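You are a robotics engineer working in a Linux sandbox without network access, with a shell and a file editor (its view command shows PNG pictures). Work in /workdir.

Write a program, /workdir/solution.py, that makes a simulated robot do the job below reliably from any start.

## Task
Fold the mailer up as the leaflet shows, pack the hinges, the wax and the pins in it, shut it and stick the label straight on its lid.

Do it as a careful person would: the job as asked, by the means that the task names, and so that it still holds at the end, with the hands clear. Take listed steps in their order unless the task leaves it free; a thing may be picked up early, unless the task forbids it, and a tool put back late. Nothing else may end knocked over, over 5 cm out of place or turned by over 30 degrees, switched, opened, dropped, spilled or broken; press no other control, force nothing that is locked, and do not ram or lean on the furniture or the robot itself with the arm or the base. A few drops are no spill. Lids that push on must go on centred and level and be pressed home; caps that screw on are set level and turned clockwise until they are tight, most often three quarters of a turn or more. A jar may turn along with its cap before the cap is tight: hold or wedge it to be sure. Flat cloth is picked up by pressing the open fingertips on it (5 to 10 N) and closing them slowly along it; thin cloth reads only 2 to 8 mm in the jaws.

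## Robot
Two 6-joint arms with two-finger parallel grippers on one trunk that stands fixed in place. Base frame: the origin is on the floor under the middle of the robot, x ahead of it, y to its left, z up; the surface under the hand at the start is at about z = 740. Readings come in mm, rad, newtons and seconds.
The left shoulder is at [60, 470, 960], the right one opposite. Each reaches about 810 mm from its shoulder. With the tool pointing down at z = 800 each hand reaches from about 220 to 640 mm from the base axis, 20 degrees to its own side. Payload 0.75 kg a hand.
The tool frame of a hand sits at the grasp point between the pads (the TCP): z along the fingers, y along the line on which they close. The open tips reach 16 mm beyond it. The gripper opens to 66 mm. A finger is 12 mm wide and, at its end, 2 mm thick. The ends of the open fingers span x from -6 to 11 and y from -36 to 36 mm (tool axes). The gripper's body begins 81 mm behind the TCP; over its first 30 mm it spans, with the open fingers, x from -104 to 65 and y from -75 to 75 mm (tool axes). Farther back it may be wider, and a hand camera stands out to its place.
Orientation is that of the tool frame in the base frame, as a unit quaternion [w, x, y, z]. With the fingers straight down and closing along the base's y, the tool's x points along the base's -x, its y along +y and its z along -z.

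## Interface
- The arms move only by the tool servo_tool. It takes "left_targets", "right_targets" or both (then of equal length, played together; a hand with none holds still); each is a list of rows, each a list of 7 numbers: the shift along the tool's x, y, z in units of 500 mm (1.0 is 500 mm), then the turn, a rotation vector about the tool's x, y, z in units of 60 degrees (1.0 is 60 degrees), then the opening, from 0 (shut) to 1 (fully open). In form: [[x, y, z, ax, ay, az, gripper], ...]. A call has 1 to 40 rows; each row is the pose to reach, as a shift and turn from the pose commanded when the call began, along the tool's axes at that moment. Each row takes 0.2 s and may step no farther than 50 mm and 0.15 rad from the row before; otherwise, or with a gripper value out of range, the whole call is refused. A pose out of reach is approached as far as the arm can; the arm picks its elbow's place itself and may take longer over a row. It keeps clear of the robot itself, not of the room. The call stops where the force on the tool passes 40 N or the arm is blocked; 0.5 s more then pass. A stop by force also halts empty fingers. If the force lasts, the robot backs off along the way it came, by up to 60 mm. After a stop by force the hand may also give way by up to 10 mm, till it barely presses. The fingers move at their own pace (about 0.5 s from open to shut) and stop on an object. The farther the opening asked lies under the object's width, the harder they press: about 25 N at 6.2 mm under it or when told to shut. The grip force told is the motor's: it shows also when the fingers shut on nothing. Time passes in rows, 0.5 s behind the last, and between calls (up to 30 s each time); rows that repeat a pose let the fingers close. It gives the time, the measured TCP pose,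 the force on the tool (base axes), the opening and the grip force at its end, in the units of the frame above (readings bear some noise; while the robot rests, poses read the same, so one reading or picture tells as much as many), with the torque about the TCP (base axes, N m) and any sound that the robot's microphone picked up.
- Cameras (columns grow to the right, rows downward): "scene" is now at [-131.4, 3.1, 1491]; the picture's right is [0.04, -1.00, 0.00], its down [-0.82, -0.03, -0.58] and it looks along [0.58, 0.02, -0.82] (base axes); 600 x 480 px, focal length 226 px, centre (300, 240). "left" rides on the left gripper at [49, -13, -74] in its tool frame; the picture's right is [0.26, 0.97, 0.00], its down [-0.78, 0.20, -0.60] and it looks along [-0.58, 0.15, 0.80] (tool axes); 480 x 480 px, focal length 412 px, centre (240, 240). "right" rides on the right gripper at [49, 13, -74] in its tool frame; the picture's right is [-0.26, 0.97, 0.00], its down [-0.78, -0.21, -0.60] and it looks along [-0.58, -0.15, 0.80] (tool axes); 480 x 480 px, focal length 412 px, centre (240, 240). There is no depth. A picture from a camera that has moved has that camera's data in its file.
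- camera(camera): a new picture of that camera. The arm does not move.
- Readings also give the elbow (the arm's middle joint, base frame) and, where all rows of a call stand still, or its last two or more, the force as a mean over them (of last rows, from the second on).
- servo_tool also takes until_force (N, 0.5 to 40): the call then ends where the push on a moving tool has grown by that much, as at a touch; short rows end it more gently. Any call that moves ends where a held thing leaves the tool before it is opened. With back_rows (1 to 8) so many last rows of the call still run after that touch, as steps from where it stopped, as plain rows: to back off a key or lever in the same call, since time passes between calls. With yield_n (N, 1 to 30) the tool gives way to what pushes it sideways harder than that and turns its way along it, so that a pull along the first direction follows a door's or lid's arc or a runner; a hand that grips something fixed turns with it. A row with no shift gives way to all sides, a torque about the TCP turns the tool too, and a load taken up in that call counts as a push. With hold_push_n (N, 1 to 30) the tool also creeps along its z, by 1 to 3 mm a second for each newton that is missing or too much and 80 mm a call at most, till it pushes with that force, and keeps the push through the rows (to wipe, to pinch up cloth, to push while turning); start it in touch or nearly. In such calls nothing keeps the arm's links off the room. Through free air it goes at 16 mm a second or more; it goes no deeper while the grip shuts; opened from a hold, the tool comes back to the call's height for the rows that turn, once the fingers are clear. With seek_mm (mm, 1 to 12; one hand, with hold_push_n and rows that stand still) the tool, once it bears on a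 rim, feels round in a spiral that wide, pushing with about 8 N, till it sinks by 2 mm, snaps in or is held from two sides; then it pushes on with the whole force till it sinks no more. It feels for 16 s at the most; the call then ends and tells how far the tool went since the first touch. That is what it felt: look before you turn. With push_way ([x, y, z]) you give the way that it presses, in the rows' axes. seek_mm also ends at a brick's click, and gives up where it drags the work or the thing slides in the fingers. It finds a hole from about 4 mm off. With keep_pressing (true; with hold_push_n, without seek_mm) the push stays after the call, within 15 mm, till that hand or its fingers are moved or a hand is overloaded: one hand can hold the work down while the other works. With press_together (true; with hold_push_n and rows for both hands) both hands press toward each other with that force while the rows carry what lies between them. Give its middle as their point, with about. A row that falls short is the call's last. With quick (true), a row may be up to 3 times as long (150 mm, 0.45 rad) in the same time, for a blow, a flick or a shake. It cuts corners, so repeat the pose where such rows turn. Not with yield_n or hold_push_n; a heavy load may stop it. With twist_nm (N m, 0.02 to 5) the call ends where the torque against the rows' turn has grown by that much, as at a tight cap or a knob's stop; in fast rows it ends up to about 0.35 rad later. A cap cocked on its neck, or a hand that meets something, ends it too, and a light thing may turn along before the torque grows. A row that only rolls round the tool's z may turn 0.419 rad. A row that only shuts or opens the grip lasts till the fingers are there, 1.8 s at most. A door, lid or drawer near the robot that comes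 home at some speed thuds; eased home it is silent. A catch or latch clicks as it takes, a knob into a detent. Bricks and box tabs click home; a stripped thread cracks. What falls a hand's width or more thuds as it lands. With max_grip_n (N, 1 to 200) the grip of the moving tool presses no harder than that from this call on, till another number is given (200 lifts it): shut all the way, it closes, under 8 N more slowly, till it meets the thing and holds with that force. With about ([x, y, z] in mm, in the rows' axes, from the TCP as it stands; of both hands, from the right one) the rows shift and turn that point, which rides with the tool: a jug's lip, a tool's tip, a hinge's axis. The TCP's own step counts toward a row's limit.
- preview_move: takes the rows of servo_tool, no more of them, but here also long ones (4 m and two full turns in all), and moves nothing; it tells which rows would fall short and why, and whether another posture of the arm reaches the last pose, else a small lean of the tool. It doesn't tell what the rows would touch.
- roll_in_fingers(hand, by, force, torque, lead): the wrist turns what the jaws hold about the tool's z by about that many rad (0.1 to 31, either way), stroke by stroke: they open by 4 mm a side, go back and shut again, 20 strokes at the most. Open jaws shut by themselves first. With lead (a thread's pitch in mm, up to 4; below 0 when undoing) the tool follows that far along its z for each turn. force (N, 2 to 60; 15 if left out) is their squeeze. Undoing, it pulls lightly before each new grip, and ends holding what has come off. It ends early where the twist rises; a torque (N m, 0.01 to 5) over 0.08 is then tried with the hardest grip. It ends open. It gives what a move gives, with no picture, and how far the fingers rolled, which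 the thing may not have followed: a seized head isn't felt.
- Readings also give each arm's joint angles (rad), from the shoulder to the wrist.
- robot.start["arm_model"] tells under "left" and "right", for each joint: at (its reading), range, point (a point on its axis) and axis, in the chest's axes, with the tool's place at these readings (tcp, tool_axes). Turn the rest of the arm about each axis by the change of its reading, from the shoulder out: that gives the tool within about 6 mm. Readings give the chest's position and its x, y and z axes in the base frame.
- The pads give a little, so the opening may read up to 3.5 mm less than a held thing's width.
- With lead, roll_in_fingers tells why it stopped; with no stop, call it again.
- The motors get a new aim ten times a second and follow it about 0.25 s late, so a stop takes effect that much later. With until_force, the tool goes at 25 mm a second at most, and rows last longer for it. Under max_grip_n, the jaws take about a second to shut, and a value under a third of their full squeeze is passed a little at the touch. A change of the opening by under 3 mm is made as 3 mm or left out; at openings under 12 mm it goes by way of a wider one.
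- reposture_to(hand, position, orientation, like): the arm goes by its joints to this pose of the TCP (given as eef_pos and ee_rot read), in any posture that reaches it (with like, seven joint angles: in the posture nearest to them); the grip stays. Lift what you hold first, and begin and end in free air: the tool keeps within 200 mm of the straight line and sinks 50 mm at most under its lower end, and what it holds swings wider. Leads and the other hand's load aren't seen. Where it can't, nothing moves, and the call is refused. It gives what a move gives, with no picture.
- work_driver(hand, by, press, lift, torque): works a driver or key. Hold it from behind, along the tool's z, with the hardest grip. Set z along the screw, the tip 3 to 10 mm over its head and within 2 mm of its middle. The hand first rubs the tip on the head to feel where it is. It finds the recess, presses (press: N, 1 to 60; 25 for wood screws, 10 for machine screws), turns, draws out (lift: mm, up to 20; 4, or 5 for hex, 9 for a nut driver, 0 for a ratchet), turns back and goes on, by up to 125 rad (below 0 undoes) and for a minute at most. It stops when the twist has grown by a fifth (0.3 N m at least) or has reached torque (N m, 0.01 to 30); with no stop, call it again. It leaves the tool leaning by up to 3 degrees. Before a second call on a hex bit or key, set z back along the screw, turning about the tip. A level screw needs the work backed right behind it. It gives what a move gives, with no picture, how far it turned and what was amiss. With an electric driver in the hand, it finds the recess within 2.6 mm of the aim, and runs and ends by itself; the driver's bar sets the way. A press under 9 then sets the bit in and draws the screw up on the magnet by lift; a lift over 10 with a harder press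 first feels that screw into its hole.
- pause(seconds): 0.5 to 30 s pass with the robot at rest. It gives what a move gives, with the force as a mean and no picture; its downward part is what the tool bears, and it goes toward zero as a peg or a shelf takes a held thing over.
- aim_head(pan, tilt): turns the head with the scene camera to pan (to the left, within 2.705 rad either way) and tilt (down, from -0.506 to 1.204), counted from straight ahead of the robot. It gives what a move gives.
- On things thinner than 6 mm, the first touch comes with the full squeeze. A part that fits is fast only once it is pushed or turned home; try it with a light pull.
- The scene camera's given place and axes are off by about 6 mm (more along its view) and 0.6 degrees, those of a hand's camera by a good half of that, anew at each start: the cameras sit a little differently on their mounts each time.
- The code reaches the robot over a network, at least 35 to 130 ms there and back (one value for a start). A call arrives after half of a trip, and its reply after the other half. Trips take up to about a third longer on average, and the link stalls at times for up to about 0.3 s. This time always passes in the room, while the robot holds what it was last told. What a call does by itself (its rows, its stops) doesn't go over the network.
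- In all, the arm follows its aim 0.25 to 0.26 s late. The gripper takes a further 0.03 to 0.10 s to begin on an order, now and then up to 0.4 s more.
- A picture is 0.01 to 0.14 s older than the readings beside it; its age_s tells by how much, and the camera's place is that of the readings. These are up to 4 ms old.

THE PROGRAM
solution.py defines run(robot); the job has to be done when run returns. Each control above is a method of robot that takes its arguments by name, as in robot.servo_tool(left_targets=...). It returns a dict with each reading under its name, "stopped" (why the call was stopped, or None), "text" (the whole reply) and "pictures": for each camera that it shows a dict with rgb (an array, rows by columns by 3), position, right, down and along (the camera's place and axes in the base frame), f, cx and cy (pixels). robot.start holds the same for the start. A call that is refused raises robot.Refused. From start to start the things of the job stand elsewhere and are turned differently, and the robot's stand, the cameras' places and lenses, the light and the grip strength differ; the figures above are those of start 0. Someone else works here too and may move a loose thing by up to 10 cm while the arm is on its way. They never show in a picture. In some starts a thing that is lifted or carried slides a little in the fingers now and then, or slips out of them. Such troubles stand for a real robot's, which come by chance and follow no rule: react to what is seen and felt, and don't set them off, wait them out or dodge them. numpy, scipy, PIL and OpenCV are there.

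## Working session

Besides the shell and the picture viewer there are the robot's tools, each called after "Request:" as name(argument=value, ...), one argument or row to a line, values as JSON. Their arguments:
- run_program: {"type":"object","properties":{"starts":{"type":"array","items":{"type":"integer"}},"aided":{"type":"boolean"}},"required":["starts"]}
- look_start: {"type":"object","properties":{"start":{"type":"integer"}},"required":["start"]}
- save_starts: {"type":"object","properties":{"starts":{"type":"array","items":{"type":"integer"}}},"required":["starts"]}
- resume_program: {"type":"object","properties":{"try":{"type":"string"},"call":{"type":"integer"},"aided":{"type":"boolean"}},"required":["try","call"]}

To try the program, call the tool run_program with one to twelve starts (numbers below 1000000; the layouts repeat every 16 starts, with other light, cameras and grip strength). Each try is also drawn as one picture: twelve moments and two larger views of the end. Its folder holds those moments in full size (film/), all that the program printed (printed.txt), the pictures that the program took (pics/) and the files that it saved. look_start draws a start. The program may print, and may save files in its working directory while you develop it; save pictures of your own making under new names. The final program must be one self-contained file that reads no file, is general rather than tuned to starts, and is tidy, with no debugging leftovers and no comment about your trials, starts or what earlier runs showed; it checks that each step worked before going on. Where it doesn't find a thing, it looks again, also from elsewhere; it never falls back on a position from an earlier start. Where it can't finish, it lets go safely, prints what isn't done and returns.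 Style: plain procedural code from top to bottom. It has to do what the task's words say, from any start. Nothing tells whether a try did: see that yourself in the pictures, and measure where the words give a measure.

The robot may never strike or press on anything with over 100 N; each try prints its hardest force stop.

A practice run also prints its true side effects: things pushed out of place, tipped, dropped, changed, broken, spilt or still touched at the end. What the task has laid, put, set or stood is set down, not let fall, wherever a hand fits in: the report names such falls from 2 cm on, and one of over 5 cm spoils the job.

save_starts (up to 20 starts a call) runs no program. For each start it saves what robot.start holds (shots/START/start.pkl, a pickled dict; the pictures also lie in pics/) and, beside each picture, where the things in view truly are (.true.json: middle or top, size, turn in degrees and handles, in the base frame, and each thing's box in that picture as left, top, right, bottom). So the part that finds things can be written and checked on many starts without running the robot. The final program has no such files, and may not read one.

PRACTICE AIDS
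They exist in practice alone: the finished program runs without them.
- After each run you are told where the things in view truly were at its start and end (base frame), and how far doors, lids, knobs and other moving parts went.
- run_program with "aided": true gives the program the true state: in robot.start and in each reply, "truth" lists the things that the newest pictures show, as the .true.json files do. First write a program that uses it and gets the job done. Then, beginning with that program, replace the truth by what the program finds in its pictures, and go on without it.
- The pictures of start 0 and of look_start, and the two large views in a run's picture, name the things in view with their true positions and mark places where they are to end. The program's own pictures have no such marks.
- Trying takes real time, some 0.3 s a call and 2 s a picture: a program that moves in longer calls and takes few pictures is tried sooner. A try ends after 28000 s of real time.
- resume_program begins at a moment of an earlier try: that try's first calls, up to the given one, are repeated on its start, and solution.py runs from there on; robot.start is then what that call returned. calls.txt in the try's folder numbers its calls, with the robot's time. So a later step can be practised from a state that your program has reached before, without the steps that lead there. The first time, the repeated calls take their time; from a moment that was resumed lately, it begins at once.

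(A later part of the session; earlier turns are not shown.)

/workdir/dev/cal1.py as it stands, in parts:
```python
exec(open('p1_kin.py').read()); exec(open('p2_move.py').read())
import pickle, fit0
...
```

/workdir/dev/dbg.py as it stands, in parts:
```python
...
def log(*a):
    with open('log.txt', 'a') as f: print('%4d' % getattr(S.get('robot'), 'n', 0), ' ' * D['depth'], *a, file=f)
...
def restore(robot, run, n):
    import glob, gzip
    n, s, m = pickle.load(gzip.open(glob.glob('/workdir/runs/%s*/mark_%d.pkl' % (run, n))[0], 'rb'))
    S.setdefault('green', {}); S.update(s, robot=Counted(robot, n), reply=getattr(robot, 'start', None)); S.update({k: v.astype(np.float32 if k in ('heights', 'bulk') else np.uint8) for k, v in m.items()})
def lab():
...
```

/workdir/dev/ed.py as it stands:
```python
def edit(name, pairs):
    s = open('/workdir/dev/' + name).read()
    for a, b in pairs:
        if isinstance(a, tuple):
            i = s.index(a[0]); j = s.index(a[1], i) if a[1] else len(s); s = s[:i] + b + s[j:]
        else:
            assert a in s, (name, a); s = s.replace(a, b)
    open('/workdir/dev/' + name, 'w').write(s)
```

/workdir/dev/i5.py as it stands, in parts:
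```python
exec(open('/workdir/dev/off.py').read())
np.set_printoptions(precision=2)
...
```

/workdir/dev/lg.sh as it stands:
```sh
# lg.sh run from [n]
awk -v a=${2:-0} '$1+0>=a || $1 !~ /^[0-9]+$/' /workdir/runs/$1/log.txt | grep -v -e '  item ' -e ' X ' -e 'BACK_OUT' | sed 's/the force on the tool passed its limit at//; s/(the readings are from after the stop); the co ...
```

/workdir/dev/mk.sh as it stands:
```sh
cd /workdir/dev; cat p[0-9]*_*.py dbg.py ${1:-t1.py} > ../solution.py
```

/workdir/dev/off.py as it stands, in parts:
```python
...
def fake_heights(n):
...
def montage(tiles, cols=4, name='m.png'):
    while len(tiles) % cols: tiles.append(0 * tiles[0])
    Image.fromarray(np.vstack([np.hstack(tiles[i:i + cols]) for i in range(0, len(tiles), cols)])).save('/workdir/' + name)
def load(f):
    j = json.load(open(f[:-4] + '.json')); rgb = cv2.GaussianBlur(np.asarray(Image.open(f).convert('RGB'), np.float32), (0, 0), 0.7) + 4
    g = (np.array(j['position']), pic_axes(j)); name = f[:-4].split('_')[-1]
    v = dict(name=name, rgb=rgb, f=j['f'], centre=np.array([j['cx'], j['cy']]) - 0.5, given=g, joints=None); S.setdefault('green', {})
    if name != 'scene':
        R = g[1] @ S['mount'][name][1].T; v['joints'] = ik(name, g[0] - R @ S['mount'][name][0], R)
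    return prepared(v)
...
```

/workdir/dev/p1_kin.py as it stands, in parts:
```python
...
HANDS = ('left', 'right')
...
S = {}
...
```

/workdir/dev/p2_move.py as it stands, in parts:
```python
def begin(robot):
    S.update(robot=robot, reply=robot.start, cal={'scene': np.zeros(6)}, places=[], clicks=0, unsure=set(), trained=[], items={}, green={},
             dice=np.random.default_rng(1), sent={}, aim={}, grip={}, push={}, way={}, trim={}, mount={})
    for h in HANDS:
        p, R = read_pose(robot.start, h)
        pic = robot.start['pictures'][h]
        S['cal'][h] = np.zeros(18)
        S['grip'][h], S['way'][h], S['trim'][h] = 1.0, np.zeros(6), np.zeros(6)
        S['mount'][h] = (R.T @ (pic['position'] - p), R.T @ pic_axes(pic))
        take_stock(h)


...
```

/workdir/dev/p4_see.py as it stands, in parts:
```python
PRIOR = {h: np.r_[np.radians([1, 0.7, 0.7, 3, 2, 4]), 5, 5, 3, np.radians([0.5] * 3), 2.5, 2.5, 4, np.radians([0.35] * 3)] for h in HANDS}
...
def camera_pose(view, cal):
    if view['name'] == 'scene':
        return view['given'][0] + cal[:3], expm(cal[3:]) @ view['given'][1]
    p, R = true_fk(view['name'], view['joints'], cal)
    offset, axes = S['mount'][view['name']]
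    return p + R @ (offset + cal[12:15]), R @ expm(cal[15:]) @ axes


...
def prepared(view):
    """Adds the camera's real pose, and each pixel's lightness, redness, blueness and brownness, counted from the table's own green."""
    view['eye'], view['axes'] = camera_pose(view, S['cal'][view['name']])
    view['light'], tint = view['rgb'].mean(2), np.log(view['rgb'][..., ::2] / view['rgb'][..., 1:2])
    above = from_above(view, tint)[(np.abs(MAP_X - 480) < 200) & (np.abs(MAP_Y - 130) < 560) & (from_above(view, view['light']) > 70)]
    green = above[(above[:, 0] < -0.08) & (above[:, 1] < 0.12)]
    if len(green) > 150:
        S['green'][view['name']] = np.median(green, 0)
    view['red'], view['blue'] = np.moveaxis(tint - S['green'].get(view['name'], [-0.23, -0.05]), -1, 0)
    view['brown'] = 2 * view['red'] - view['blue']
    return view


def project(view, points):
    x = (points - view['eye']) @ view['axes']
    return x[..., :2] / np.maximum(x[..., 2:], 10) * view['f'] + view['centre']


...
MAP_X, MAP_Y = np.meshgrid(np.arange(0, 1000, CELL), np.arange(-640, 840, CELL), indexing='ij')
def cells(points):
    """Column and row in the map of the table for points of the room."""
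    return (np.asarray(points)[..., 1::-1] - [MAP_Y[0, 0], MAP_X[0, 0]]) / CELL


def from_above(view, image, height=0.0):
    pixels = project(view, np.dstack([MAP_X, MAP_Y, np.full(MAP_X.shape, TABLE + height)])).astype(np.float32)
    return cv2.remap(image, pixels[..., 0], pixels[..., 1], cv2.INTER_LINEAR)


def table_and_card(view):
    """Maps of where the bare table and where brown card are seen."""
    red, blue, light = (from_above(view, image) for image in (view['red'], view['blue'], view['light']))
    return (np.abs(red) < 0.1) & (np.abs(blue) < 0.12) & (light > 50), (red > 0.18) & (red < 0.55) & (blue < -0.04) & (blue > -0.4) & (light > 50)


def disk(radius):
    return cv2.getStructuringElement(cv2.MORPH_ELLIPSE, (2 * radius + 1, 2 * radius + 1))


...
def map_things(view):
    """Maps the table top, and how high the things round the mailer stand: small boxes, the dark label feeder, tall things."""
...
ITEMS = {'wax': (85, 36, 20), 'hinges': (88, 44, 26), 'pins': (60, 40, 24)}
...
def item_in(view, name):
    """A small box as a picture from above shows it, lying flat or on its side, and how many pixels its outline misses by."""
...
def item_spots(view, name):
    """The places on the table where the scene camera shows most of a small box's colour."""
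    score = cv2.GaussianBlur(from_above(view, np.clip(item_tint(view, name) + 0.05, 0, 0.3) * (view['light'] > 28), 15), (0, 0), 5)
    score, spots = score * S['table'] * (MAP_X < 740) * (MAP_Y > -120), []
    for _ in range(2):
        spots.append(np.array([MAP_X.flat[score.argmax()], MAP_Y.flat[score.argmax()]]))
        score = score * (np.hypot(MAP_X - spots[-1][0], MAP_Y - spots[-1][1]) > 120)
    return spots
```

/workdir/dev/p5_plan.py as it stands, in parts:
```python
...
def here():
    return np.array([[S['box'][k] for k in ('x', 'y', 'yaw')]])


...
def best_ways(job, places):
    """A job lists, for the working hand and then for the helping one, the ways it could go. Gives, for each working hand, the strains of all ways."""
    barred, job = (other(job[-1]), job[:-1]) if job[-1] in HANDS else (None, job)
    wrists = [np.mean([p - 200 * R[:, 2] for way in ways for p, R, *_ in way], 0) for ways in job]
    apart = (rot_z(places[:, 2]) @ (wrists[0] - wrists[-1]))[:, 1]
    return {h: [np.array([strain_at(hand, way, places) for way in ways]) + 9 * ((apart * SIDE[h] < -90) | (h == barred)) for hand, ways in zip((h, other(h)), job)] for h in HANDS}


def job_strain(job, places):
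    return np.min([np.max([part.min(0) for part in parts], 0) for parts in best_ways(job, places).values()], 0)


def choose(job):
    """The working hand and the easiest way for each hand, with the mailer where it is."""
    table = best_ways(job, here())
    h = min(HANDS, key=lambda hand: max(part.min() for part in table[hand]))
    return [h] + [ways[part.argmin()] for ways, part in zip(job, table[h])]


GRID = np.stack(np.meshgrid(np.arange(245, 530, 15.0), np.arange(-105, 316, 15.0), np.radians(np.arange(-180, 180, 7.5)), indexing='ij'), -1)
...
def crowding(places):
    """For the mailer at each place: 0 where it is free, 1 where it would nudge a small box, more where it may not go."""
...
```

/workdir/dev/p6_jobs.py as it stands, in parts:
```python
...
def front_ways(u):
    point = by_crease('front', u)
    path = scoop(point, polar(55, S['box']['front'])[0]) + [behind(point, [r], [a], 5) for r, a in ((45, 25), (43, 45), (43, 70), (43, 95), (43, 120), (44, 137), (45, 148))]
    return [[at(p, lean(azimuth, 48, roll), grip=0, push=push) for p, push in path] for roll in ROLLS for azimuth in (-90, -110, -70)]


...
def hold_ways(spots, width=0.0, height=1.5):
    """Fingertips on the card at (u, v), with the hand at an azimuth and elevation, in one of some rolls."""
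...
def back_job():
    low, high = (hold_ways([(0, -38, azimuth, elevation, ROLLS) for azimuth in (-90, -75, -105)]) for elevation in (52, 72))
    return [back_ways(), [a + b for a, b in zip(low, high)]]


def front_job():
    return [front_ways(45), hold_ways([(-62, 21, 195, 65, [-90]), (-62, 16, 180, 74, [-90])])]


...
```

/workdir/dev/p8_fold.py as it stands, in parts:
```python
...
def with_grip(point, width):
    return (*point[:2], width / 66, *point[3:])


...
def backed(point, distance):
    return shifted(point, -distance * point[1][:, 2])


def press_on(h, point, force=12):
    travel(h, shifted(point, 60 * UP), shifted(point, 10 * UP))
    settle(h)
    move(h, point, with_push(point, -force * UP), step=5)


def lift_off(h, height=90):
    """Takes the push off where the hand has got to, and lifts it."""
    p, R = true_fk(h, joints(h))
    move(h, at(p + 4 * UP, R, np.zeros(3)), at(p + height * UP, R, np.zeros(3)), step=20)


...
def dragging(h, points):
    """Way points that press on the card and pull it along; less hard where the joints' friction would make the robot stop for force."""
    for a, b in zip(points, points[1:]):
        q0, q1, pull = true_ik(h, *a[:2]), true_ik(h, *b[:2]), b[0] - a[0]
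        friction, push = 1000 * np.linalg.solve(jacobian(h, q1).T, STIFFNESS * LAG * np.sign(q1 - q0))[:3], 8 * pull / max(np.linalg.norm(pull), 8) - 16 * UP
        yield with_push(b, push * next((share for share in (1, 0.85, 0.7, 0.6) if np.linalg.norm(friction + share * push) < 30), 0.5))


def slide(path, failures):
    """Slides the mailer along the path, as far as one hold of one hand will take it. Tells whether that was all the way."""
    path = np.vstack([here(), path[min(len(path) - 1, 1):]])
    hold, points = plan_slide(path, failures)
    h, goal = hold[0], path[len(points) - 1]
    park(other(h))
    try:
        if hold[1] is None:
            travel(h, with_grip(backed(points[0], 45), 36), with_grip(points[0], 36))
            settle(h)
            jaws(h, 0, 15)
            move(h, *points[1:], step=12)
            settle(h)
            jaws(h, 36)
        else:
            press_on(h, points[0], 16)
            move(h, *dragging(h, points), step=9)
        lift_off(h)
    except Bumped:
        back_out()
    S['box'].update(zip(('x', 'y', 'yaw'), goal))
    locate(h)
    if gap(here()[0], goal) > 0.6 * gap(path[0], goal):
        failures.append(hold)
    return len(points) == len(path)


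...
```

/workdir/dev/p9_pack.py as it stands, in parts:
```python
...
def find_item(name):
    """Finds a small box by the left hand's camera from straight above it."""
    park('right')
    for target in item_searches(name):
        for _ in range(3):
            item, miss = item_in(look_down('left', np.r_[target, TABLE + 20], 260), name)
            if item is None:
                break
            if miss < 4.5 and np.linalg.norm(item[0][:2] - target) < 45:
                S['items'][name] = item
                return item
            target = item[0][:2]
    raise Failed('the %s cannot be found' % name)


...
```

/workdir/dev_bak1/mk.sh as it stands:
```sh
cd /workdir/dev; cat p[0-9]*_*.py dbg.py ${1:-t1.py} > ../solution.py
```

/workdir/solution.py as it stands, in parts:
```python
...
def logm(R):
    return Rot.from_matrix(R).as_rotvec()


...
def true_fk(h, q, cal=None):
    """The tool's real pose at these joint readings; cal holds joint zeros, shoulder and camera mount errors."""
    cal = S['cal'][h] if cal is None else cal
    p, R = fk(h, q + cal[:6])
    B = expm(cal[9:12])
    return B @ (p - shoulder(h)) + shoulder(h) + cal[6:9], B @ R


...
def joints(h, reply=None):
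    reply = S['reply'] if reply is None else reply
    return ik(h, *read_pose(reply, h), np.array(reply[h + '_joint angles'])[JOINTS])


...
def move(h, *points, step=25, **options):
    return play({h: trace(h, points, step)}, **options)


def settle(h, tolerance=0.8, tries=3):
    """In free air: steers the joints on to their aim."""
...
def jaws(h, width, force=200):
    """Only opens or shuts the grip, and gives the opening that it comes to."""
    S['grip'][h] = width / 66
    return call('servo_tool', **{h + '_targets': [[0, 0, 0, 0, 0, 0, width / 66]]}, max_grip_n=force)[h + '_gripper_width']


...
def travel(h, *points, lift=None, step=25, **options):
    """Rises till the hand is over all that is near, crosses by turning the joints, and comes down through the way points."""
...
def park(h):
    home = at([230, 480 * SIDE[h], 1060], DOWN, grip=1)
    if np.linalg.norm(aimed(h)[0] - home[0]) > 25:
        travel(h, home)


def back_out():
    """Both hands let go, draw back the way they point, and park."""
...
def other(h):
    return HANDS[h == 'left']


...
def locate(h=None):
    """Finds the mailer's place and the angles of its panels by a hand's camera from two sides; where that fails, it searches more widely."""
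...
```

```bash
cd /workdir/dev; cat > e1.py <<'EOF'
from ed import edit
edit('p4_see.py', [(('    """Adds the camera\'s real pose', 'def project'), '''    """Adds the camera's real pose, and each pixel's lightness, redness, blueness and brownness, on a scale from the table's green to the card's brown."""
    name = view['name']
    view['eye'], view['axes'] = camera_pose(view, S['cal'][name])
    view['light'], tint = view['rgb'].mean(2), np.log(view['rgb'][..., ::2] / view['rgb'][..., 1:2])
    above = from_above(view, tint)[(np.abs(MAP_X - 480) < 200) & (np.abs(MAP_Y - 130) < 560) & (from_above(view, view['light']) > 70)]
    green = above[(above[:, 0] < -0.06) & (above[:, 1] < 0.12)]
    if len(green) > 150:
        S['green'][name] = np.median(green, 0)
    warmth = (above - S['green'][name]) @ [1, -1]
    if (warmth > 0.27).sum() > 1200 and len(S['warmth'][name]) < 7:
        S['warmth'][name].append(np.median(warmth[warmth > 0.27]))
    view['red'], view['blue'] = np.moveaxis(tint - S['green'][name], -1, 0) * 0.53 / np.median(S['warmth'][name] or [0.53])
    view['brown'] = 2 * view['red'] - view['blue']
    return view


''')])
edit('p2_move.py', [("items={}, green={},", "items={},\n             green={name: np.array([-0.18, -0.1]) for name in PRIOR}, warmth={name: [] for name in PRIOR},")])
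edit('dbg.py', [("S.setdefault('green', {}); ", "S.setdefault('warmth', {k: [] for k in PRIOR}); ")])
edit('off.py', [("; S.setdefault('green', {})", "")])
EOF
python e1.py; sh mk.sh; cat > i4.py <<'EOF'
exec(open('/workdir/dev/off.py').read())
tiles = []
for s in (4, 7, 0, 13):
    fake_heights(4); S['warmth'] = {k: [] for k in PRIOR}
    fs = sorted(glob.glob('/workdir/runs/101_start%d/pics/*_left.png' % s))
    for f in fs[1:10]: load(f)
    v = load(sorted(glob.glob('/workdir/runs/101_start%d/pics/*_scene.png' % s))[1])
    map_things(v); t, c = table_and_card(v)
    tiles.append(cv2.resize(np.dstack([c * 255, t * 160, np.minimum(S['heights'] * 6, 255)]).astype(np.uint8), (480, 320), interpolation=cv2.INTER_NEAREST))
    for k in ITEMS:
        for p in item_spots(v, k)[:1]: cv2.putText(tiles[-1], k[0], tuple((cells(p) * 480 / 370).astype(int)), 0, 0.6, (255, 255, 255), 2)
    out = []
    for f in fs[14:26]:
        v = load(f); out.append(min((round(float(item_in(v, k)[1]), 1), k[0]) for k in ITEMS))
    print(s, {k: np.round(x, 2).tolist() for k, x in S['warmth'].items()}, *['%s%.1f' % x[::-1] for x in out])
montage(tiles, 2)
EOF
python i4.py
```

```text
item? wax 33.3
item? hinges inf
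item? pins inf
item? hinges 26.4
item? pins 10.4
item? hinges 26.3
item? pins 6.0
item? hinges 32.3
item? pins 5.0
item? wax inf
item? hinges inf
item? pins inf
item? wax inf
item? hinges inf
item? pins inf
item? wax inf
item? pins inf
item? wax 7.3
item? hinges 4.8
item? pins 32.5
item? hinges inf
item? pins 24.0
item? hinges inf
item? pins 24.7
item? wax 20.9
item? hinges inf
item? pins 32.0
item? wax 16.1
item? hinges inf
item? pins 21.2
4 {'left': [0.37, 0.32, 0.35, 0.34, 0.35, 0.34, 0.34], 'right': [], 'scene': [0.38]} w33.3 w1.3 w1.7 w1.9 hinf hinf h1.0 h4.8 w1.9 w2.0 w20.9 w16.1
item? wax inf
item? hinges inf
item? pins inf
item? hinges 23.5
item? pins inf
item? hinges 24.3
item? pins inf
item? hinges 21.0
item? pins inf
item? hinges 25.3
item? pins inf
item? hinges 24.7
item? pins inf
item? hinges 21.3
item? pins inf
item? wax inf
item? hinges inf
item? pins inf
item? wax 6.1
item? pins inf
item? hinges 24.1
item? pins inf
item? wax 20.9
item? pins inf
item? wax 7.5
item? pins inf
7 {'left': [0.49, 0.49, 0.47, 0.48, 0.48, 0.45, 0.49], 'right': [], 'scene': [0.52]} hinf w1.0 w0.5 w0.5 w1.6 w0.5 w0.5 hinf h0.6 w0.5 h0.5 h0.6
item? wax inf
item? hinges inf
item? pins inf
item? hinges inf
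item? pins inf
item? wax inf
item? pins 7.6
item? wax inf
item? hinges 17.3
item? wax inf
item? hinges 22.8
item? pins inf
item? wax inf
item? wax inf
item? wax inf
item? hinges 33.1
item? pins 49.9
item? wax inf
item? pins inf
item? wax 11.5
item? hinges 11.9
item? pins inf
item? hinges inf
item? pins inf
item? wax inf
item? hinges inf
item? pins 27.4
0 {'left': [0.56, 0.53, 0.54, 0.54, 0.55, 0.52, 0.52], 'right': [], 'scene': [0.56]} hinf w0.6 h1.0 p1.2 h22.8 h0.7 h1.1 h33.1 h1.0 w11.5 w0.5 p27.4
item? wax inf
item? hinges inf
item? pins inf
item? pins inf
item? pins inf
item? pins inf
item? wax inf
item? hinges inf
item? wax inf
item? hinges 31.1
item? pins inf
item? wax inf
item? pins inf
item? wax inf
item? hinges inf
item? pins 25.1
item? wax inf
item? hinges 3.2
item? wax 3.9
item? hinges inf
item? pins inf
item? hinges 29.3
item? pins inf
item? wax inf
item? hinges inf
item? pins inf
13 {'left': [0.54, 0.52, 0.53, 0.54, 0.51, 0.52, 0.53], 'right': [], 'scene': [0.56]} hinf w1.1 h0.9 h0.9 p0.5 h31.1 h1.0 p25.1 p0.5 w3.9 w1.2 hinf
```

View /workdir/m.png

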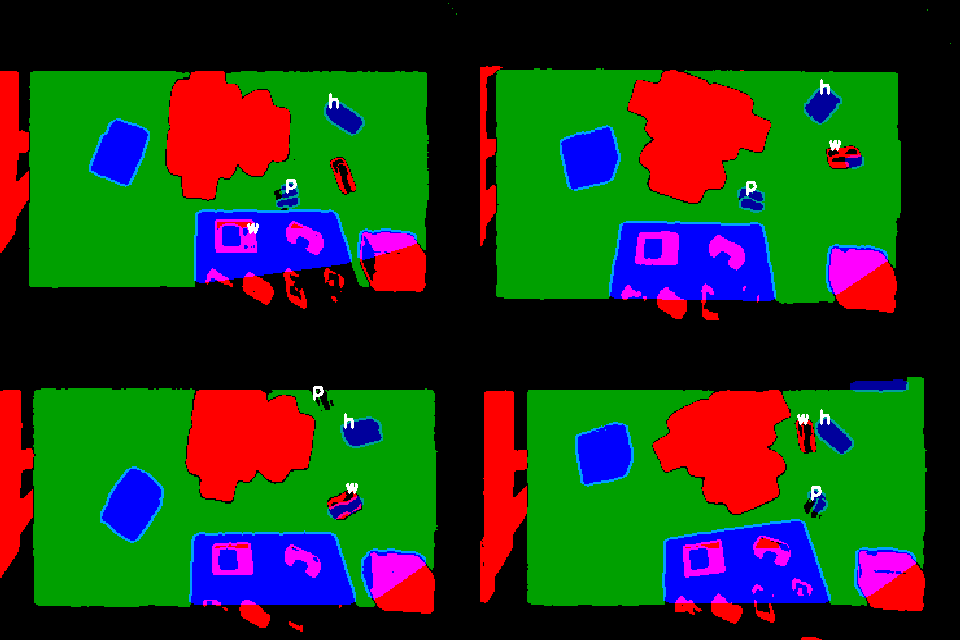

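```bash
cd /workdir/dev; cat > e1.py <<'EOF'
from ed import edit
edit('p9_pack.py', [("miss < 4.5", "miss < 3.2")])
edit('p4_see.py', [("score * S['table'] * (MAP_X < 740)", "score * S['table'] * (S['heights'] < 40) * (MAP_X < 740)")])
edit('p5_plan.py', [("def job_strain(job, places):\n", 'def job_strain(job, places):\n    """A tuple lists jobs of which any one will do."""\n    if isinstance(job, tuple):\n        return np.min([job_strain(variant, places) for variant in job], 0)\n'),
("    table = best_ways(job, here())\n", "    job = min(job, key=lambda variant: job_strain(variant, here())[0]) if isinstance(job, tuple) else job\n    table = best_ways(job, here())\n")])
edit('p6_jobs.py', [("    return [front_ways(45), hold_ways([(-62, 21, 195, 65, [-90]), (-62, 16, 180, 74, [-90])])]",
"    return tuple([front_ways(45 * s), hold_ways([(-62 * s, 21, 90 + 105 * s, 65, [-90 * s]), (-62 * s, 16, 90 + 90 * s, 74, [-90 * s])])] for s in (1, -1))")])
EOF
python e1.py; sh mk.sh; cat > j1.py <<'EOF'
exec(open('/workdir/dev/off.py').read())
P = GRID.reshape(-1, 3)
for n in (7, 9, 13, 8, 2):
    fake_heights(n); H = S['heights']; S['trained'] = list(HANDS)
    S['heights'] = H * ((H > 40) | (MAP_Y > 470)); S['bulk'] = np.maximum(S['heights'], cv2.dilate(S['heights'] * (S['heights'] > 40), disk(5)))
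    S['box'].update({k: 18. for k in ('tuck', 'front', 'inner-', 'inner+')})
    ok = np.flatnonzero(crowding(P) < 100); Q = P[ok]
    b = job_strain(back_job(), Q); f = [job_strain(j, Q) for j in front_job()]
    print(n, len(Q), 'back', (b < 0.9).sum(), 'front', [(x < 0.9).sum() for x in f], 'both', [(np.maximum(x, b) < 0.9).sum() for x in f], 'back yaws', sorted(set(np.round(np.degrees(Q[b < 0.85, 2]) / 15).astype(int) * 15)))
    for x in f:
        k = np.maximum(x, b).argmin(); print('   best', Q[k] * [1, 1, 57.3], round(b[k], 2), round(x[k], 2))
EOF
python j1.py | sed 's/np.int64//g'
```

```text
7 10154 back 518 front [(362), (655)] both [(106), (30)] back yaws [(-45), (-30), (-15), (0), (15), (30), (150)]
   best [365.   60.   -7.5] 0.38 0.37
   best [365.  75.  15.] 0.56 0.56
9 5681 back 116 front [(15), (135)] both [(0), (5)] back yaws [(-30), (-15), (0), (15), (30)]
   best [350. 135. -30.] 0.9 0.92
   best [365.  120.   -7.5] 0.85 0.65
13 5460 back 182 front [(78), (262)] both [(15), (8)] back yaws [(-150), (-30), (-15), (0), (15), (30)]
   best [425.   30.   22.5] 0.74 0.69
   best [ 425.   75. -150.] 0.76 0.43
8 4630 back 11 front [(50), (34)] both [(0), (0)] back yaws [(-30), (-15), (0)]
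   best [455.  90. -30.] 1.03 1.18
   best [455. 135. -15.] 1.53 1.56
2 7181 back 314 front [(182), (291)] both [(33), (7)] back yaws [(-30), (-15), (0), (15), (30), (150)]
   best [380.   60.   -7.5] 0.47 0.51
   best [380.   90.    7.5] 0.72 0.75
```

```bash
cd /workdir/dev; cat > e1.py <<'EOF'
from ed import edit
edit('p8_fold.py', [(("    h, goal = hold[0], path[len(points) - 1]", "    locate(h)\n    if gap"), '''    h, goal, leave = hold[0], path[len(points) - 1], lift_off
    park(other(h))
    try:
        if hold[1] is None:
            travel(h, with_grip(backed(points[0], 45), 36), with_grip(points[0], 36))
            settle(h)
            jaws(h, 0, 15)
            move(h, *points[1:], step=12)
            settle(h)
            jaws(h, 36)
        else:
            press_on(h, points[0], 16)
            move(h, *dragging(h, points), step=9)
    except Bumped:
        leave = None
    p, R = true_fk(h, joints(h))
    reached = np.argmin([np.linalg.norm(p - p1) + 100 * np.linalg.norm(logm(R.T @ R1)) for p1, R1, *_ in points])
    S['box'].update(zip(('x', 'y', 'yaw'), path[reached]))
    lift_off(h) if leave else back_out()
''')])
edit('p8_fold.py', [("leave = hold[0], path[len(points) - 1], lift_off", "bumped = hold[0], path[len(points) - 1], False"), ("leave = None", "bumped = True"), ("lift_off(h) if leave else back_out()", "back_out() if bumped else lift_off(h)")])
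EOF
python e1.py; sh mk.sh; python -c "exec(open('../solution.py').read())"
```

```text
(no output)
```

Request:
run_program(
  starts=[7,0,2,4,9],
  aided=true,
)

```text
start 7: the program ran to its end; ended at 1408 s after 457 calls; force stops 0; side effects: none; picture: runs/107_start7/film.png
truly, at the start (base frame, mm): mailer middle [365.0, 29.0, 741.0], turned -107.0 degrees; hinges middle [320.0, 397.0, 753.0], turned -41.0 degrees; mailer inside top [369.0, 28.0, 743.0], turned -107.0 degrees; wax middle [482.0, 465.0, 750.0], turned -83.0 degrees; pins middle [619.0, 186.0, 752.0], turned 80.0 degrees; label middle [417.0, -301.0, 815.0], turned -75.0 degrees; mailer left inner wall middle [420.0, 207.0, 741.0], turned to 0.0 degrees (shut 90.0, open 0.0); mailer left wall top middle [411.0, 179.0, 741.0], turned to 0.0 degrees (shut 90.0, open 0.0); mailer left front ear middle [324.0, 166.0, 741.0], turned to -0.0 degrees (shut 90.0, open 0.0); mailer left outer wall middle [402.0, 149.0, 741.0], turned to -0.0 degrees (shut 90.0, open 0.0); mailer right front ear middle [253.0, -61.0, 741.0], turned to -0.0 degrees (shut 90.0, open 0.0); mailer right outer wall middle [327.0, -92.0, 741.0], turned to -0.0 degrees (shut 90.0, open 0.0); mailer front wall middle [287.0, 53.0, 741.0], turned to 0.0 degrees (shut 90.0, open 0.0); mailer right wall top middle [318.0, -121.0, 741.0], turned to 0.0 degrees (shut 90.0, open 0.0); mailer left back ear middle [477.0, 118.0, 741.0], turned to 0.0 degrees (shut 90.0, open 0.0); mailer right inner wall middle [309.0, -150.0, 741.0], turned to 0.0 degrees (shut 90.0, open 0.0)
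truly, at the end (base frame, mm): mailer middle [408.0, 76.0, 742.0], turned -5.0 degrees; hinges middle [529.0, 583.0, 753.0], turned -1.0 degrees; mailer inside top [409.0, 80.0, 743.0], turned -5.0 degrees; wax middle [401.0, 574.0, 750.0], turned 180.0 degrees; pins middle [618.0, 199.0, 752.0], turned 90.0 degrees; label middle [417.0, -301.0, 815.0], turned -75.0 degrees; mailer tuck flap middle [428.0, 294.0, 791.0], turned to 56.4 degrees (shut 90.0, open 0.0); mailer left lid wing middle [316.0, 246.0, 758.0], turned to 0.3 degrees (shut 90.0, open 0.0); label feeder middle [464.0, -288.0, 777.0], turned -75.0 degrees; mailer lid middle [423.0, 235.0, 757.0], turned to 8.6 degrees (shut 90.0, open 0.0)
truly, parts that move: mailer left inner wall turns from 90 (shut) to 0 (open) degrees: 0 at the start, 0 to 40.6 on the way, 18.9 at the end; mailer left wall top turns from 90 (shut) to 0 (open) degrees: 0 at the start, 0 to 6.9 on the way, 0.5 at the end; mailer left front ear turns from 90 (shut) to 0 (open) degrees: -0 at the start, -0 to -0 on the way, -0 at the end; mailer left outer wall turns from 90 (shut) to 0 (open) degrees: -0 at the start, -0.1 to 0.1 on the way, 0.1 at the end; mailer right front ear turns from 90 (shut) to 0 (open) degrees: -0 at the start, -0 to -0 on the way, 0 at the end; mailer right outer wall turns from 90 (shut) to 0 (open) degrees: -0 at the start, -0.1 to 0.3 on the way, 0 at the end; mailer front wall turns from 90 (shut) to 0 (open) degrees: 0 at the start, 0 to 41.4 on the way, 19.5 at the end; mailer right wall top turns from 90 (shut) to 0 (open) degrees: 0 at the start, 0 to 7.6 on the way, 0.4 at the end
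Not done, from this step on: the back wall does not stand

start 0: the program ran to its end; ended at 838 s after 339 calls; force stops 3, the hardest at 45 N; side effects: none; picture: runs/107_start0/film.png
truly, at the start (base frame, mm): mailer middle [345.0, 48.0, 741.0], turned -8.0 degrees; hinges middle [341.0, 455.0, 753.0], turned 104.0 degrees; mailer inside top [345.0, 52.0, 743.0], turned -8.0 degrees; wax middle [566.0, 404.0, 750.0], turned 119.0 degrees; pins middle [239.0, 336.0, 752.0], turned 27.0 degrees; label middle [502.0, -200.0, 815.0], turned -127.0 degrees; mailer front wall middle [333.0, -33.0, 741.0], turned to 0.0 degrees (shut 90.0, open 0.0); mailer left front ear middle [216.0, -14.0, 741.0], turned to -0.0 degrees (shut 90.0, open 0.0); mailer left outer wall middle [220.0, 66.0, 741.0], turned to -0.0 degrees (shut 90.0, open 0.0); mailer tuck flap middle [380.0, 283.0, 741.0], turned to -0.0 degrees (shut 90.0, open 0.0); mailer right front ear middle [450.0, -49.0, 741.0], turned to -0.0 degrees (shut 90.0, open 0.0); mailer back wall middle [357.0, 128.0, 741.0], turned to -0.0 degrees (shut 90.0, open 0.0); mailer left back ear middle [239.0, 144.0, 741.0], turned to 0.0 degrees (shut 90.0, open 0.0); mailer right outer wall middle [469.0, 29.0, 741.0], turned to -0.0 degrees (shut 90.0, open 0.0); mailer lid middle [368.0, 207.0, 741.0], turned to -0.0 degrees (shut 90.0, open 0.0); mailer left lid wing middle [263.0, 224.0, 741.0], turned to 0.0 degrees (shut 90.0, open 0.0)
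truly, at the end (base frame, mm): mailer middle [326.0, 131.0, 742.0], turned 0.0 degrees; hinges middle [399.0, 625.0, 753.0], turned 180.0 degrees; mailer inside top [326.0, 135.0, 743.0], turned 0.0 degrees; wax middle [282.0, 625.0, 750.0], turned 0.0 degrees; pins middle [531.0, 629.0, 752.0], turned 180.0 degrees; label middle [502.0, -200.0, 815.0], turned -127.0 degrees; mailer tuck flap middle [326.0, 367.0, 749.0], turned to 18.7 degrees (shut 90.0, open 0.0); mailer left lid wing middle [219.0, 293.0, 742.0], turned to 0.1 degrees (shut 90.0, open 0.0); mailer lid middle [326.0, 292.0, 742.0], turned to -0.0 degrees (shut 90.0, open 0.0); mailer left back ear middle [208.0, 211.0, 742.0], turned to 0.1 degrees (shut 90.0, open 0.0); mailer right lid wing middle [433.0, 293.0, 742.0], turned to 0.3 degrees (shut 90.0, open 0.0); mailer back wall middle [326.0, 212.0, 742.0], turned to 0.0 degrees (shut 90.0, open 0.0)
truly, parts that move: mailer front wall turns from 90 (shut) to 0 (open) degrees: 0 at the start, -0.7 to 0.6 on the way, 0 at the end; mailer left front ear turns from 90 (shut) to 0 (open) degrees: -0 at the start, -0 to 0.2 on the way, 0.2 at the end; mailer left outer wall turns from 90 (shut) to 0 (open) degrees: -0 at the start, -0 to 0.1 on the way, 0 at the end; mailer tuck flap turns from 90 (shut) to 0 (open) degrees: -0 at the start, -0 to 44.4 on the way, 18.7 at the end; mailer right front ear turns from 90 (shut) to 0 (open) degrees: -0 at the start, -0 to 0.1 on the way, 0.1 at the end; mailer back wall turns from 90 (shut) to 0 (open) degrees: -0 at the start, -0 to 0.1 on the way, 0 at the end; mailer left back ear turns from 90 (shut) to 0 (open) degrees: 0 at the start, 0 to 0.1 on the way, 0.1 at the end; mailer right outer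 wall turns from 90 (shut) to 0 (open) degrees: -0 at the start, -0 to 0.2 on the way, 0.1 at the end
Not done, from this step on: a flap would not lift off the table

start 2: the program ran to its end; ended at 1868 s after 631 calls; force stops 2, the hardest at 45 N; side effects: none; picture: runs/107_start2/film.png
truly, at the start (base frame, mm): mailer middle [393.0, 126.0, 741.0], turned -75.0 degrees; hinges middle [579.0, 580.0, 753.0], turned -132.0 degrees; mailer inside top [397.0, 127.0, 743.0], turned -75.0 degrees; wax middle [558.0, 397.0, 750.0], turned 50.0 degrees; pins middle [452.0, 448.0, 752.0], turned 141.0 degrees; label middle [493.0, -284.0, 815.0], turned -55.0 degrees; mailer right front ear middle [347.0, -9.0, 741.0], turned to -0.0 degrees (shut 90.0, open 0.0); mailer front wall middle [315.0, 105.0, 741.0], turned to 0.0 degrees (shut 90.0, open 0.0); mailer right outer wall middle [426.0, 4.0, 741.0], turned to -0.0 degrees (shut 90.0, open 0.0); mailer right wall top middle [434.0, -25.0, 741.0], turned to 0.0 degrees (shut 90.0, open 0.0); mailer right inner wall middle [442.0, -55.0, 741.0], turned to 0.0 degrees (shut 90.0, open 0.0); mailer right back ear middle [501.0, 32.0, 741.0], turned to 0.0 degrees (shut 90.0, open 0.0); mailer left front ear middle [285.0, 220.0, 741.0], turned to -0.0 degrees (shut 90.0, open 0.0); mailer back wall middle [472.0, 147.0, 741.0], turned to -0.0 degrees (shut 90.0, open 0.0); mailer left inner wall middle [344.0, 307.0, 741.0], turned to 0.0 degrees (shut 90.0, open 0.0); mailer left wall top middle [352.0, 277.0, 741.0], turned to 0.0 degrees (shut 90.0, open 0.0)
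truly, at the end (base frame, mm): mailer middle [485.0, -40.0, 741.0], turned -129.0 degrees; hinges middle [579.0, 580.0, 753.0], turned -132.0 degrees; mailer inside top [488.0, -43.0, 743.0], turned -129.0 degrees; wax middle [498.0, 668.0, 750.0], turned 0.0 degrees; pins middle [403.0, 644.0, 752.0], turned 0.0 degrees; label middle [493.0, -284.0, 815.0], turned -55.0 degrees
truly, parts that move: mailer right front ear turns from 90 (shut) to 0 (open) degrees: -0 at the start, -1 to -0 on the way, -0.5 at the end; mailer front wall turns from 90 (shut) to 0 (open) degrees: 0 at the start, 0 to 51 on the way, 25.3 at the end; mailer right outer wall turns from 90 (shut) to 0 (open) degrees: -0 at the start, -0.4 to 0.5 on the way, 0.1 at the end; mailer right wall top turns from 90 (shut) to 0 (open) degrees: 0 at the start, -1.9 to 8.7 on the way, -1.1 at the end; mailer right inner wall turns from 90 (shut) to 0 (open) degrees: 0 at the start, 0 to 40.1 on the way, 9 at the end; mailer right back ear turns from 90 (shut) to 0 (open) degrees: 0 at the start, -35.1 to 0.1 on the way, -15.5 at the end; mailer left front ear turns from 90 (shut) to 0 (open) degrees: -0 at the start, -0 to -0 on the way, -0 at the end; mailer back wall turns from 90 (shut) to 0 (open) degrees: -0 at the start, -0 to 148.5 on the way, 74.8 at the end
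Not done, from this step on: the front wall does not stand

start 4: the program ran to its end; ended at 1481 s after 497 calls; force stops 0; side effects: none; picture: runs/107_start4/film.png
truly, at the start (base frame, mm): mailer middle [399.0, -9.0, 741.0], turned -4.0 degrees; hinges middle [354.0, 420.0, 753.0], turned -125.0 degrees; mailer inside top [400.0, -5.0, 743.0], turned -4.0 degrees; wax middle [537.0, 420.0, 750.0], turned 21.0 degrees; pins middle [606.0, 245.0, 752.0], turned -73.0 degrees; label middle [392.0, -232.0, 815.0], turned -113.0 degrees; mailer front wall middle [394.0, -90.0, 741.0], turned to 0.0 degrees (shut 90.0, open 0.0); mailer left front ear middle [276.0, -81.0, 741.0], turned to -0.0 degrees (shut 90.0, open 0.0); mailer left outer wall middle [274.0, 0.0, 741.0], turned to -0.0 degrees (shut 90.0, open 0.0); mailer left wall top middle [243.0, 2.0, 741.0], turned to 0.0 degrees (shut 90.0, open 0.0); mailer back wall middle [405.0, 73.0, 741.0], turned to -0.0 degrees (shut 90.0, open 0.0); mailer left back ear middle [287.0, 79.0, 741.0], turned to 0.0 degrees (shut 90.0, open 0.0); mailer left inner wall middle [213.0, 4.0, 741.0], turned to 0.0 degrees (shut 90.0, open 0.0); mailer right front ear middle [512.0, -97.0, 741.0], turned to -0.0 degrees (shut 90.0, open 0.0); mailer right outer wall middle [525.0, -18.0, 741.0], turned to -0.0 degrees (shut 90.0, open 0.0); label feeder middle [436.0, -251.0, 777.0], turned -113.0 degrees
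truly, at the end (base frame, mm): mailer middle [351.0, 30.0, 741.0], turned -104.0 degrees; hinges middle [397.0, 616.0, 753.0], turned -179.0 degrees; mailer inside top [355.0, 29.0, 743.0], turned -104.0 degrees; wax middle [524.0, 620.0, 750.0], turned 0.0 degrees; pins middle [608.0, 246.0, 752.0], turned -72.0 degrees; label middle [392.0, -232.0, 815.0], turned -113.0 degrees; label feeder middle [436.0, -251.0, 777.0], turned -113.0 degrees
truly, parts that move: mailer front wall turns from 90 (shut) to 0 (open) degrees: 0 at the start, 0 to 135.5 on the way, 73.2 at the end; mailer left front ear turns from 90 (shut) to 0 (open) degrees: -0 at the start, -2.1 to 148.9 on the way, 88.3 at the end; mailer left outer wall turns from 90 (shut) to 0 (open) degrees: -0 at the start, -0.6 to 0.5 on the way, 0.2 at the end; mailer left wall top turns from 90 (shut) to 0 (open) degrees: 0 at the start, 0 to 5.4 on the way, 0.2 at the end; mailer back wall turns from 90 (shut) to 0 (open) degrees: -0 at the start, -1 to 148.4 on the way, 74.5 at the end; mailer left back ear turns from 90 (shut) to 0 (open) degrees: 0 at the start, -34.8 to 147.7 on the way, 87.2 at the end; mailer left inner wall turns from 90 (shut) to 0 (open) degrees: 0 at the start, 0 to 38.5 on the way, 16.5 at the end; mailer right front ear turns from 90 (shut) to 0 (open) degrees: -0 at the start, -2.1 to -0 on the way, -1.3 at the end
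Not done, from this step on: no hand can slide the mailer on

start 9: the program ran to its end; ended at 1396 s after 469 calls; force stops 2, the hardest at 41 N; side effects: none; picture: runs/107_start9/film.png
truly, at the start (base frame, mm): mailer middle [417.0, 105.0, 741.0], turned 42.0 degrees; hinges middle [267.0, 508.0, 753.0], turned 62.0 degrees; mailer inside top [415.0, 108.0, 743.0], turned 42.0 degrees; wax middle [584.0, 463.0, 750.0], turned -83.0 degrees; pins middle [488.0, 398.0, 752.0], turned 18.0 degrees; label middle [400.0, -210.0, 815.0], turned -74.0 degrees; mailer left outer wall middle [324.0, 20.0, 741.0], turned to -0.0 degrees (shut 90.0, open 0.0); mailer left wall top middle [302.0, -1.0, 741.0], turned to 0.0 degrees (shut 90.0, open 0.0); mailer left back ear middle [276.0, 84.0, 741.0], turned to 0.0 degrees (shut 90.0, open 0.0); mailer left inner wall middle [279.0, -21.0, 741.0], turned to 0.0 degrees (shut 90.0, open 0.0); mailer left front ear middle [384.0, -34.0, 741.0], turned to -0.0 degrees (shut 90.0, open 0.0); mailer left lid wing middle [229.0, 153.0, 741.0], turned to 0.0 degrees (shut 90.0, open 0.0); mailer back wall middle [362.0, 165.0, 741.0], turned to -0.0 degrees (shut 90.0, open 0.0); mailer front wall middle [472.0, 45.0, 741.0], turned to 0.0 degrees (shut 90.0, open 0.0); mailer lid middle [309.0, 224.0, 741.0], turned to -0.0 degrees (shut 90.0, open 0.0); mailer right lid wing middle [387.0, 297.0, 741.0], turned to 0.0 degrees (shut 90.0, open 0.0)
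truly, at the end (base frame, mm): mailer middle [476.0, 30.0, 741.0], turned -153.0 degrees; hinges middle [267.0, 508.0, 753.0], turned 62.0 degrees; mailer inside top [478.0, 27.0, 743.0], turned -153.0 degrees; wax middle [404.0, 638.0, 750.0], turned 0.0 degrees; pins middle [320.0, 718.0, 752.0], turned 0.0 degrees; label middle [400.0, -210.0, 815.0], turned -74.0 degrees; cubby divider middle [380.0, -709.0, 778.0], turned 0.0 degrees; cubby divider middle [380.0, -751.0, 778.0], turned 0.0 degrees; divider block middle [380.0, -730.0, 751.0], turned -90.0 degrees
truly, parts that move: mailer left outer wall turns from 90 (shut) to 0 (open) degrees: -0 at the start, -0.1 to 3.3 on the way, 1.3 at the end; mailer left wall top turns from 90 (shut) to 0 (open) degrees: 0 at the start, -0.1 to 7 on the way, 1.6 at the end; mailer left back ear turns from 90 (shut) to 0 (open) degrees: 0 at the start, -41.4 to 0.1 on the way, -20.4 at the end; mailer left inner wall turns from 90 (shut) to 0 (open) degrees: 0 at the start, 0 to 39.7 on the way, 20.4 at the end; mailer left front ear turns from 90 (shut) to 0 (open) degrees: -0 at the start, -0.3 to 1 on the way, 1 at the end; mailer left lid wing turns from 90 (shut) to 0 (open) degrees: 0 at the start, 0 to 0.2 on the way, 0.2 at the end; mailer back wall turns from 90 (shut) to 0 (open) degrees: -0 at the start, -0 to 150 on the way, 75.2 at the end; mailer front wall turns from 90 (shut) to 0 (open) degrees: 0 at the start, 0 to 72.5 on the way, 38.9 at the end
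Not done, from this step on: the front wall does not stand
```

```bash
cd /workdir; for s in 7 0; do echo == $s; sh dev/lg.sh 107_start$s 30 90 150 | grep -v -e route -e 'item?'; done
```

```text
== 7
 38 cal 0.55 [14, 0] [ 1.4 -0. -0.1 -4.2 -0. -1.2] [-2.5 0.1 -2. ] [-3.7 -1.6 -2.6]
 38 CLEAR_TABLE t=79
 53 shift wax 0.06 0.31 [402. 576. 764.]
 63 grip l 35.4 9.8
 75 shift hinges 0.58 0.00 [530. 584. 770.]
 86 shift hinges 0.33 0.00 [530. 584. 770.]
 95 grip l 43.6 10.0
 125 CALIBRATE right t=210
 160 cal 0.54 [0, 0, 14, 0] [ 0.3 0.9 -0. -0.5 -1.3 1. ] [-2.4 1.3 0.5] [-1.7 -2.5 2.4]
 163 label [ 419.3 -298.1 -74.3] (array([2.3, 2.9]), np.float64(0.7)) 11
 168 seen l [ 0.2 1.8 -0.2] [0.9, 0.9] (365 29 -107) 
 168 PINCH_UP ['tuck', 'front', 'inner-', 'inner+'] t=304
 168 by right 0.44
 186 seen l [ 0.5 2.3 -0.1] [0.8, 0.9] (366 32 -107) i+:20 
 186 PINCH_UP ['tuck', 'front', 'inner-'] t=343
 186 by left 0.68
 200 seen l [0.1 2. 0. ] [0.9, 0.8] (370 30 -107) front:4 i+:20 
 200 PINCH_UP ['tuck', 'front', 'inner-'] t=365
 200 by left 0.68
 214 seen l [-0.4 1.9 0.5] [0.9, 0.8] (375 27 -108) front:20 i+:20 
 214 PINCH_UP ['tuck', 'inner-'] t=394
 217 slide ('left', 1, 2) 10/19 [365. 0. -37.5]
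 223 end [-24.1 -4.8 -0.9] [ 0.6 2.1 -1.5] [ -6.9 -4.1 -16. ] [3.5, 1.8, 10.9]
 228 seen l [ 1.3 2.2 -0.2] [0.9, 0.7] (342 -9 -38) front:20 i+:20 
 231 slide ('left', 1, 3) 10/10 [440. -15. 30.]
 237 end [-10.7 2.4 -0.1] [ 2.1 1.1 -3.5] [ -8. -0.6 -16. ] [10.2, -0.5, 16.4]
 242 seen l [1.8 2. 0.1] [0.9, 0.7] (315 1 -8) front:20 i+:19 
 242 by left 0.93
 254 seen l [ 2. 2.9 -0.2] [0.7, 0.7] (315 -1 -8) front:20 tuck:22 i+:19 
 254 PINCH_UP ['inner-'] t=512
 257 slide ('left', -1, 3) 3/10 [350. 0. -22.5]
 263 end [10.8 5.5 -1.8] [ 0.6 -2.9 -1.5] [ 5.6 0.2 -11.2] [-10.1, 0.1, 16.9]
 268 seen l [ 0.8 2.2 -0.1] [1.0, 0.8] (351 4 -25) front:20 tuck:18 i+?19 
 271 slide ('left', 1, 3) 8/8 [440. -15. 30.]
 277 end [-14.1 2.5 -0.5] [ 2. 1.9 -2.4] [ -8. -0.5 -16. ] [9.4, -1.1, 14.5]
 282 seen l [-0.4 2.4 0.3] [0.9, 0.7] (408 -22 25) front:20 tuck:18 i+:19 
 285 slide ('right', 0, 0) 3/3 [440. -15. 30.]
 292 end [12. -7.9 -0.9] [-1.4 -2.1 -0.1] [ 4. 0. -8.] [-7.6, -3.9, 7.1]
 297 seen r [0.7 2.9 0.4] [0.9, 0.9] (448 -24 30) front:20 tuck:18 i+?19 
 297 by right 0.53
 305 REFUSED 1.0045454545454544 is not a number from 0 to 1
 313 seen r [1.1 3.9 0.8] [0.8, 0.9] (455 -16 31) front:20 tuck?18 i-:19 i+?19 
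 313 FOLD_BACK ['back'] t=659
 315 slide ('left', -1, 4) 7/7 [365. 60. -7.5]
 321 end [ 9.8 -1.1 0.9] [-0.6 -1.6 2.5] [ 2.7 -3.9 -9.6] [-6.9, 6.5, 13.1]
 326 seen l [-0.3 2.1 0.3] [1.0, 0.9] (450 28 16) front:20 tuck:18 i-:19 i+:19 
 329 slide ('left', -1, 3) 6/6 [365. 60. -7.5]
 333 end [ 7.9 10. -1.9] [ 1.4 -2.5 -2.5] [ 5.5 3.9 -13.6] [-13.1, -1.1, 25.3]
 338 seen l [ 0.4 2.6 -0.4] [0.9, 0.9] (394 67 -3) front:20 tuck:18 i-:19 i+?19 
 338 by left 0.60
 352 stroke 1N l e [-2 -2 -1] F [-6 3 0] g 0 13 (398 70 -4) front:20 back:6 tuck:18 i-?19 i+?19
 356 stroke 9N l e [-12 -6 -12] F [-4 2 3] g 0 12 (399 69 -5) front:20 back:5 lid:14 tuck:24 i-?19 i+?19
 368 seen l [-0.3 2.4 0.2] [0.9, 0.9] (399 69 -5) front:20 back:5 lid:11 tuck:54 i-:19 i+?19 
 368 FOLD_BACK ['back'] t=825
 368 by left 0.63
 383 stroke 1N l e [-2 1 -2] F [-5 3 1] g 0 0 (401 71 -5) front:20 back:8 lid:11 tuck:54 i-?19 i+?19
 387 stroke 9N l e [-14 -7 -11] F [-4 2 3] g 0 0 (401 70 -5) front:20 back:5 lid:10 tuck:59 i-?19 i+?19
 398 seen l [-0.8 2.3 -0. ] [0.9, 0.9] (402 71 -5) front:20 back:4 lid:10 tuck:55 i-:19 i+?19 
 398 FOLD_BACK ['back'] t=918
 398 by left 0.66
 411 stroke 1N l e [-3 -3 0] F [-5 3 0] g 1 0 (404 72 -5) front:20 back:7 lid:10 tuck:55 i-?19 i+?19
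 415 stroke 9N l e [-14 -8 -11] F [-5 3 2] g 1 0 (404 72 -5) front:20 back:4 lid:9 tuck:59 i-?19 i+?19
 426 seen l [-0.3 2.3 -0.2] [0.9, 0.9] (405 73 -5) front:20 back:4 lid:9 tuck:56 i-:19 i+?19 
 426 FOLD_BACK ['back'] t=1010
 426 by left 0.71
 439 stroke 1N l e [-3 0 -1] F [-6 3 0] g 0 0 (407 76 -5) front:20 back:7 lid:9 tuck:56 i-?19 i+?19
 443 stroke 9N l e [-13 -8 -11] F [-4 2 2] g 0 0 (408 75 -5) front:20 back:4 lid:9 tuck:60 i-?19 i+?19
 454 seen l [-0.5 2.2 -0.3] [0.9, 0.7] (408 76 -5) front:20 back:4 lid:9 tuck:56 i-:19 i+:19 
 456 END t=1101 (408 76 -5) front:20 back:4 lid:9 tuck:56 i-:19 i+:19 ('label', array([ 41.8, -374.8, 75. ]), -70, 0)
== 0
 40 cal 0.49 [14, 0] [ 0.4 0.4 -0.6 -1.8 -0.5 -1.5] [-1.9 0.4 0.4] [-3.4 5. 2.7]
 40 CLEAR_TABLE t=77
 53 shift hinges 0.52 0.19 [402. 628. 770.]
 60 grip l 43.5 12.2
 71 shift wax 0.13 0.59 [286. 628. 764.]
 81 grip l 35.3 12.0
 97 shift pins 0.50 0.37 [529.8 632. 768. ]
 104 grip l 39.3 11.5
 116 CALIBRATE right t=185
 150 cal 0.50 [0, 0, 12, 0] [-0.7 0.2 0.2 3. 0. 3.5] [ 0.8 -0.8 -0.3] [-2.1 -2. 5.3]
 153 label [ 500.1 -196.6 -126.6] (array([-1.9, 3.4]), np.float64(0.4)) 4
 158 seen l [-1.3 3.1 -0.5] [1.0, 0.9] (345 48 -8) 
 158 PINCH_UP ['tuck', 'front', 'inner-', 'inner+'] t=276
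 161 slide ('left', 1, 3) 4/4 [365. 60. 15.]
 165 end [-10.7 7.8 -0.3] [ 2.1 1.3 -5.4] [ -7.8 1.6 -16. ] [10.7, -2.7, 15.6]
 170 seen l [0.6 3.6 0.1] [0.9, 0.8] (337 67 8) 
 170 by left 0.79
 183 seen l [-0.8 3.7 0.1] [0.9, 0.8] (338 66 8) tuck:19 
 183 PINCH_UP ['front', 'inner-', 'inner+'] t=333
 183 by left 0.88
 191 REFUSED 1.0196969696969695 is not a number from 0 to 1
 199 seen l [-0.1 2.4 0.3] [0.8, 0.8] (334 80 6) tuck:19 
 199 PINCH_UP ['front', 'inner-', 'inner+'] t=365
 199 by left 0.86
 204 ! row 8 (left hand): 45 N []
 214 seen l [-0.9 3.5 -0. ] [0.8, 0.8] (337 76 6) tuck:19 
 214 PINCH_UP ['front', 'inner-', 'inner+'] t=390
 214 by left 0.85
 222 REFUSED 1.0015151515151515 is not a number from 0 to 1
 229 seen l [-0.3 3. 0.1] [0.9, 0.8] (333 90 4) tuck:19 
 229 PINCH_UP ['front', 'inner-', 'inner+'] t=420
 229 by left 0.82
 246 seen l [-0.2 3.3 0.4] [1.0, 0.8] (329 105 3) tuck:19 
 246 PINCH_UP ['front', 'inner-', 'inner+'] t=451
 246 by left 0.81
 251 ! row 7 (left hand): 42 N []
 262 seen l [-0.4 2.2 -0.3] [0.8, 0.8] (331 101 4) tuck:19 
 262 PINCH_UP ['front', 'inner-', 'inner+'] t=478
 262 by left 0.81
 276 seen l [ 0.2 3.2 -0.1] [0.9, 0.8] (330 107 3) tuck:19 
 276 PINCH_UP ['front', 'inner-', 'inner+'] t=506
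 276 by left 0.82
 290 seen l [-0.3 2.8 0.4] [0.9, 0.9] (329 112 2) tuck:19 
 290 PINCH_UP ['front', 'inner-', 'inner+'] t=533
 290 by left 0.83
 303 seen l [-0.2 3.3 0.4] [0.9, 0.8] (327 119 1) tuck:19 
 303 PINCH_UP ['front', 'inner-', 'inner+'] t=558
 303 by left 0.87
 311 REFUSED 1.009090909090909 is not a number from 0 to 1
 319 seen l [-0.7 2.3 -0.1] [0.8, 0.8] (326 131 0) tuck:19 
 319 PINCH_UP ['front', 'inner-', 'inner+'] t=589
 319 by left 0.92
 324 ! row 8 (left hand): 44 N []
 334 seen l [-0.4 2.1 -0.1] [0.9, 0.8] (326 131 0) tuck:19 
 336 END t=621 (326 131 0) tuck:19 ('label', array([ 176., -331., 75.]), -127, 0)
```

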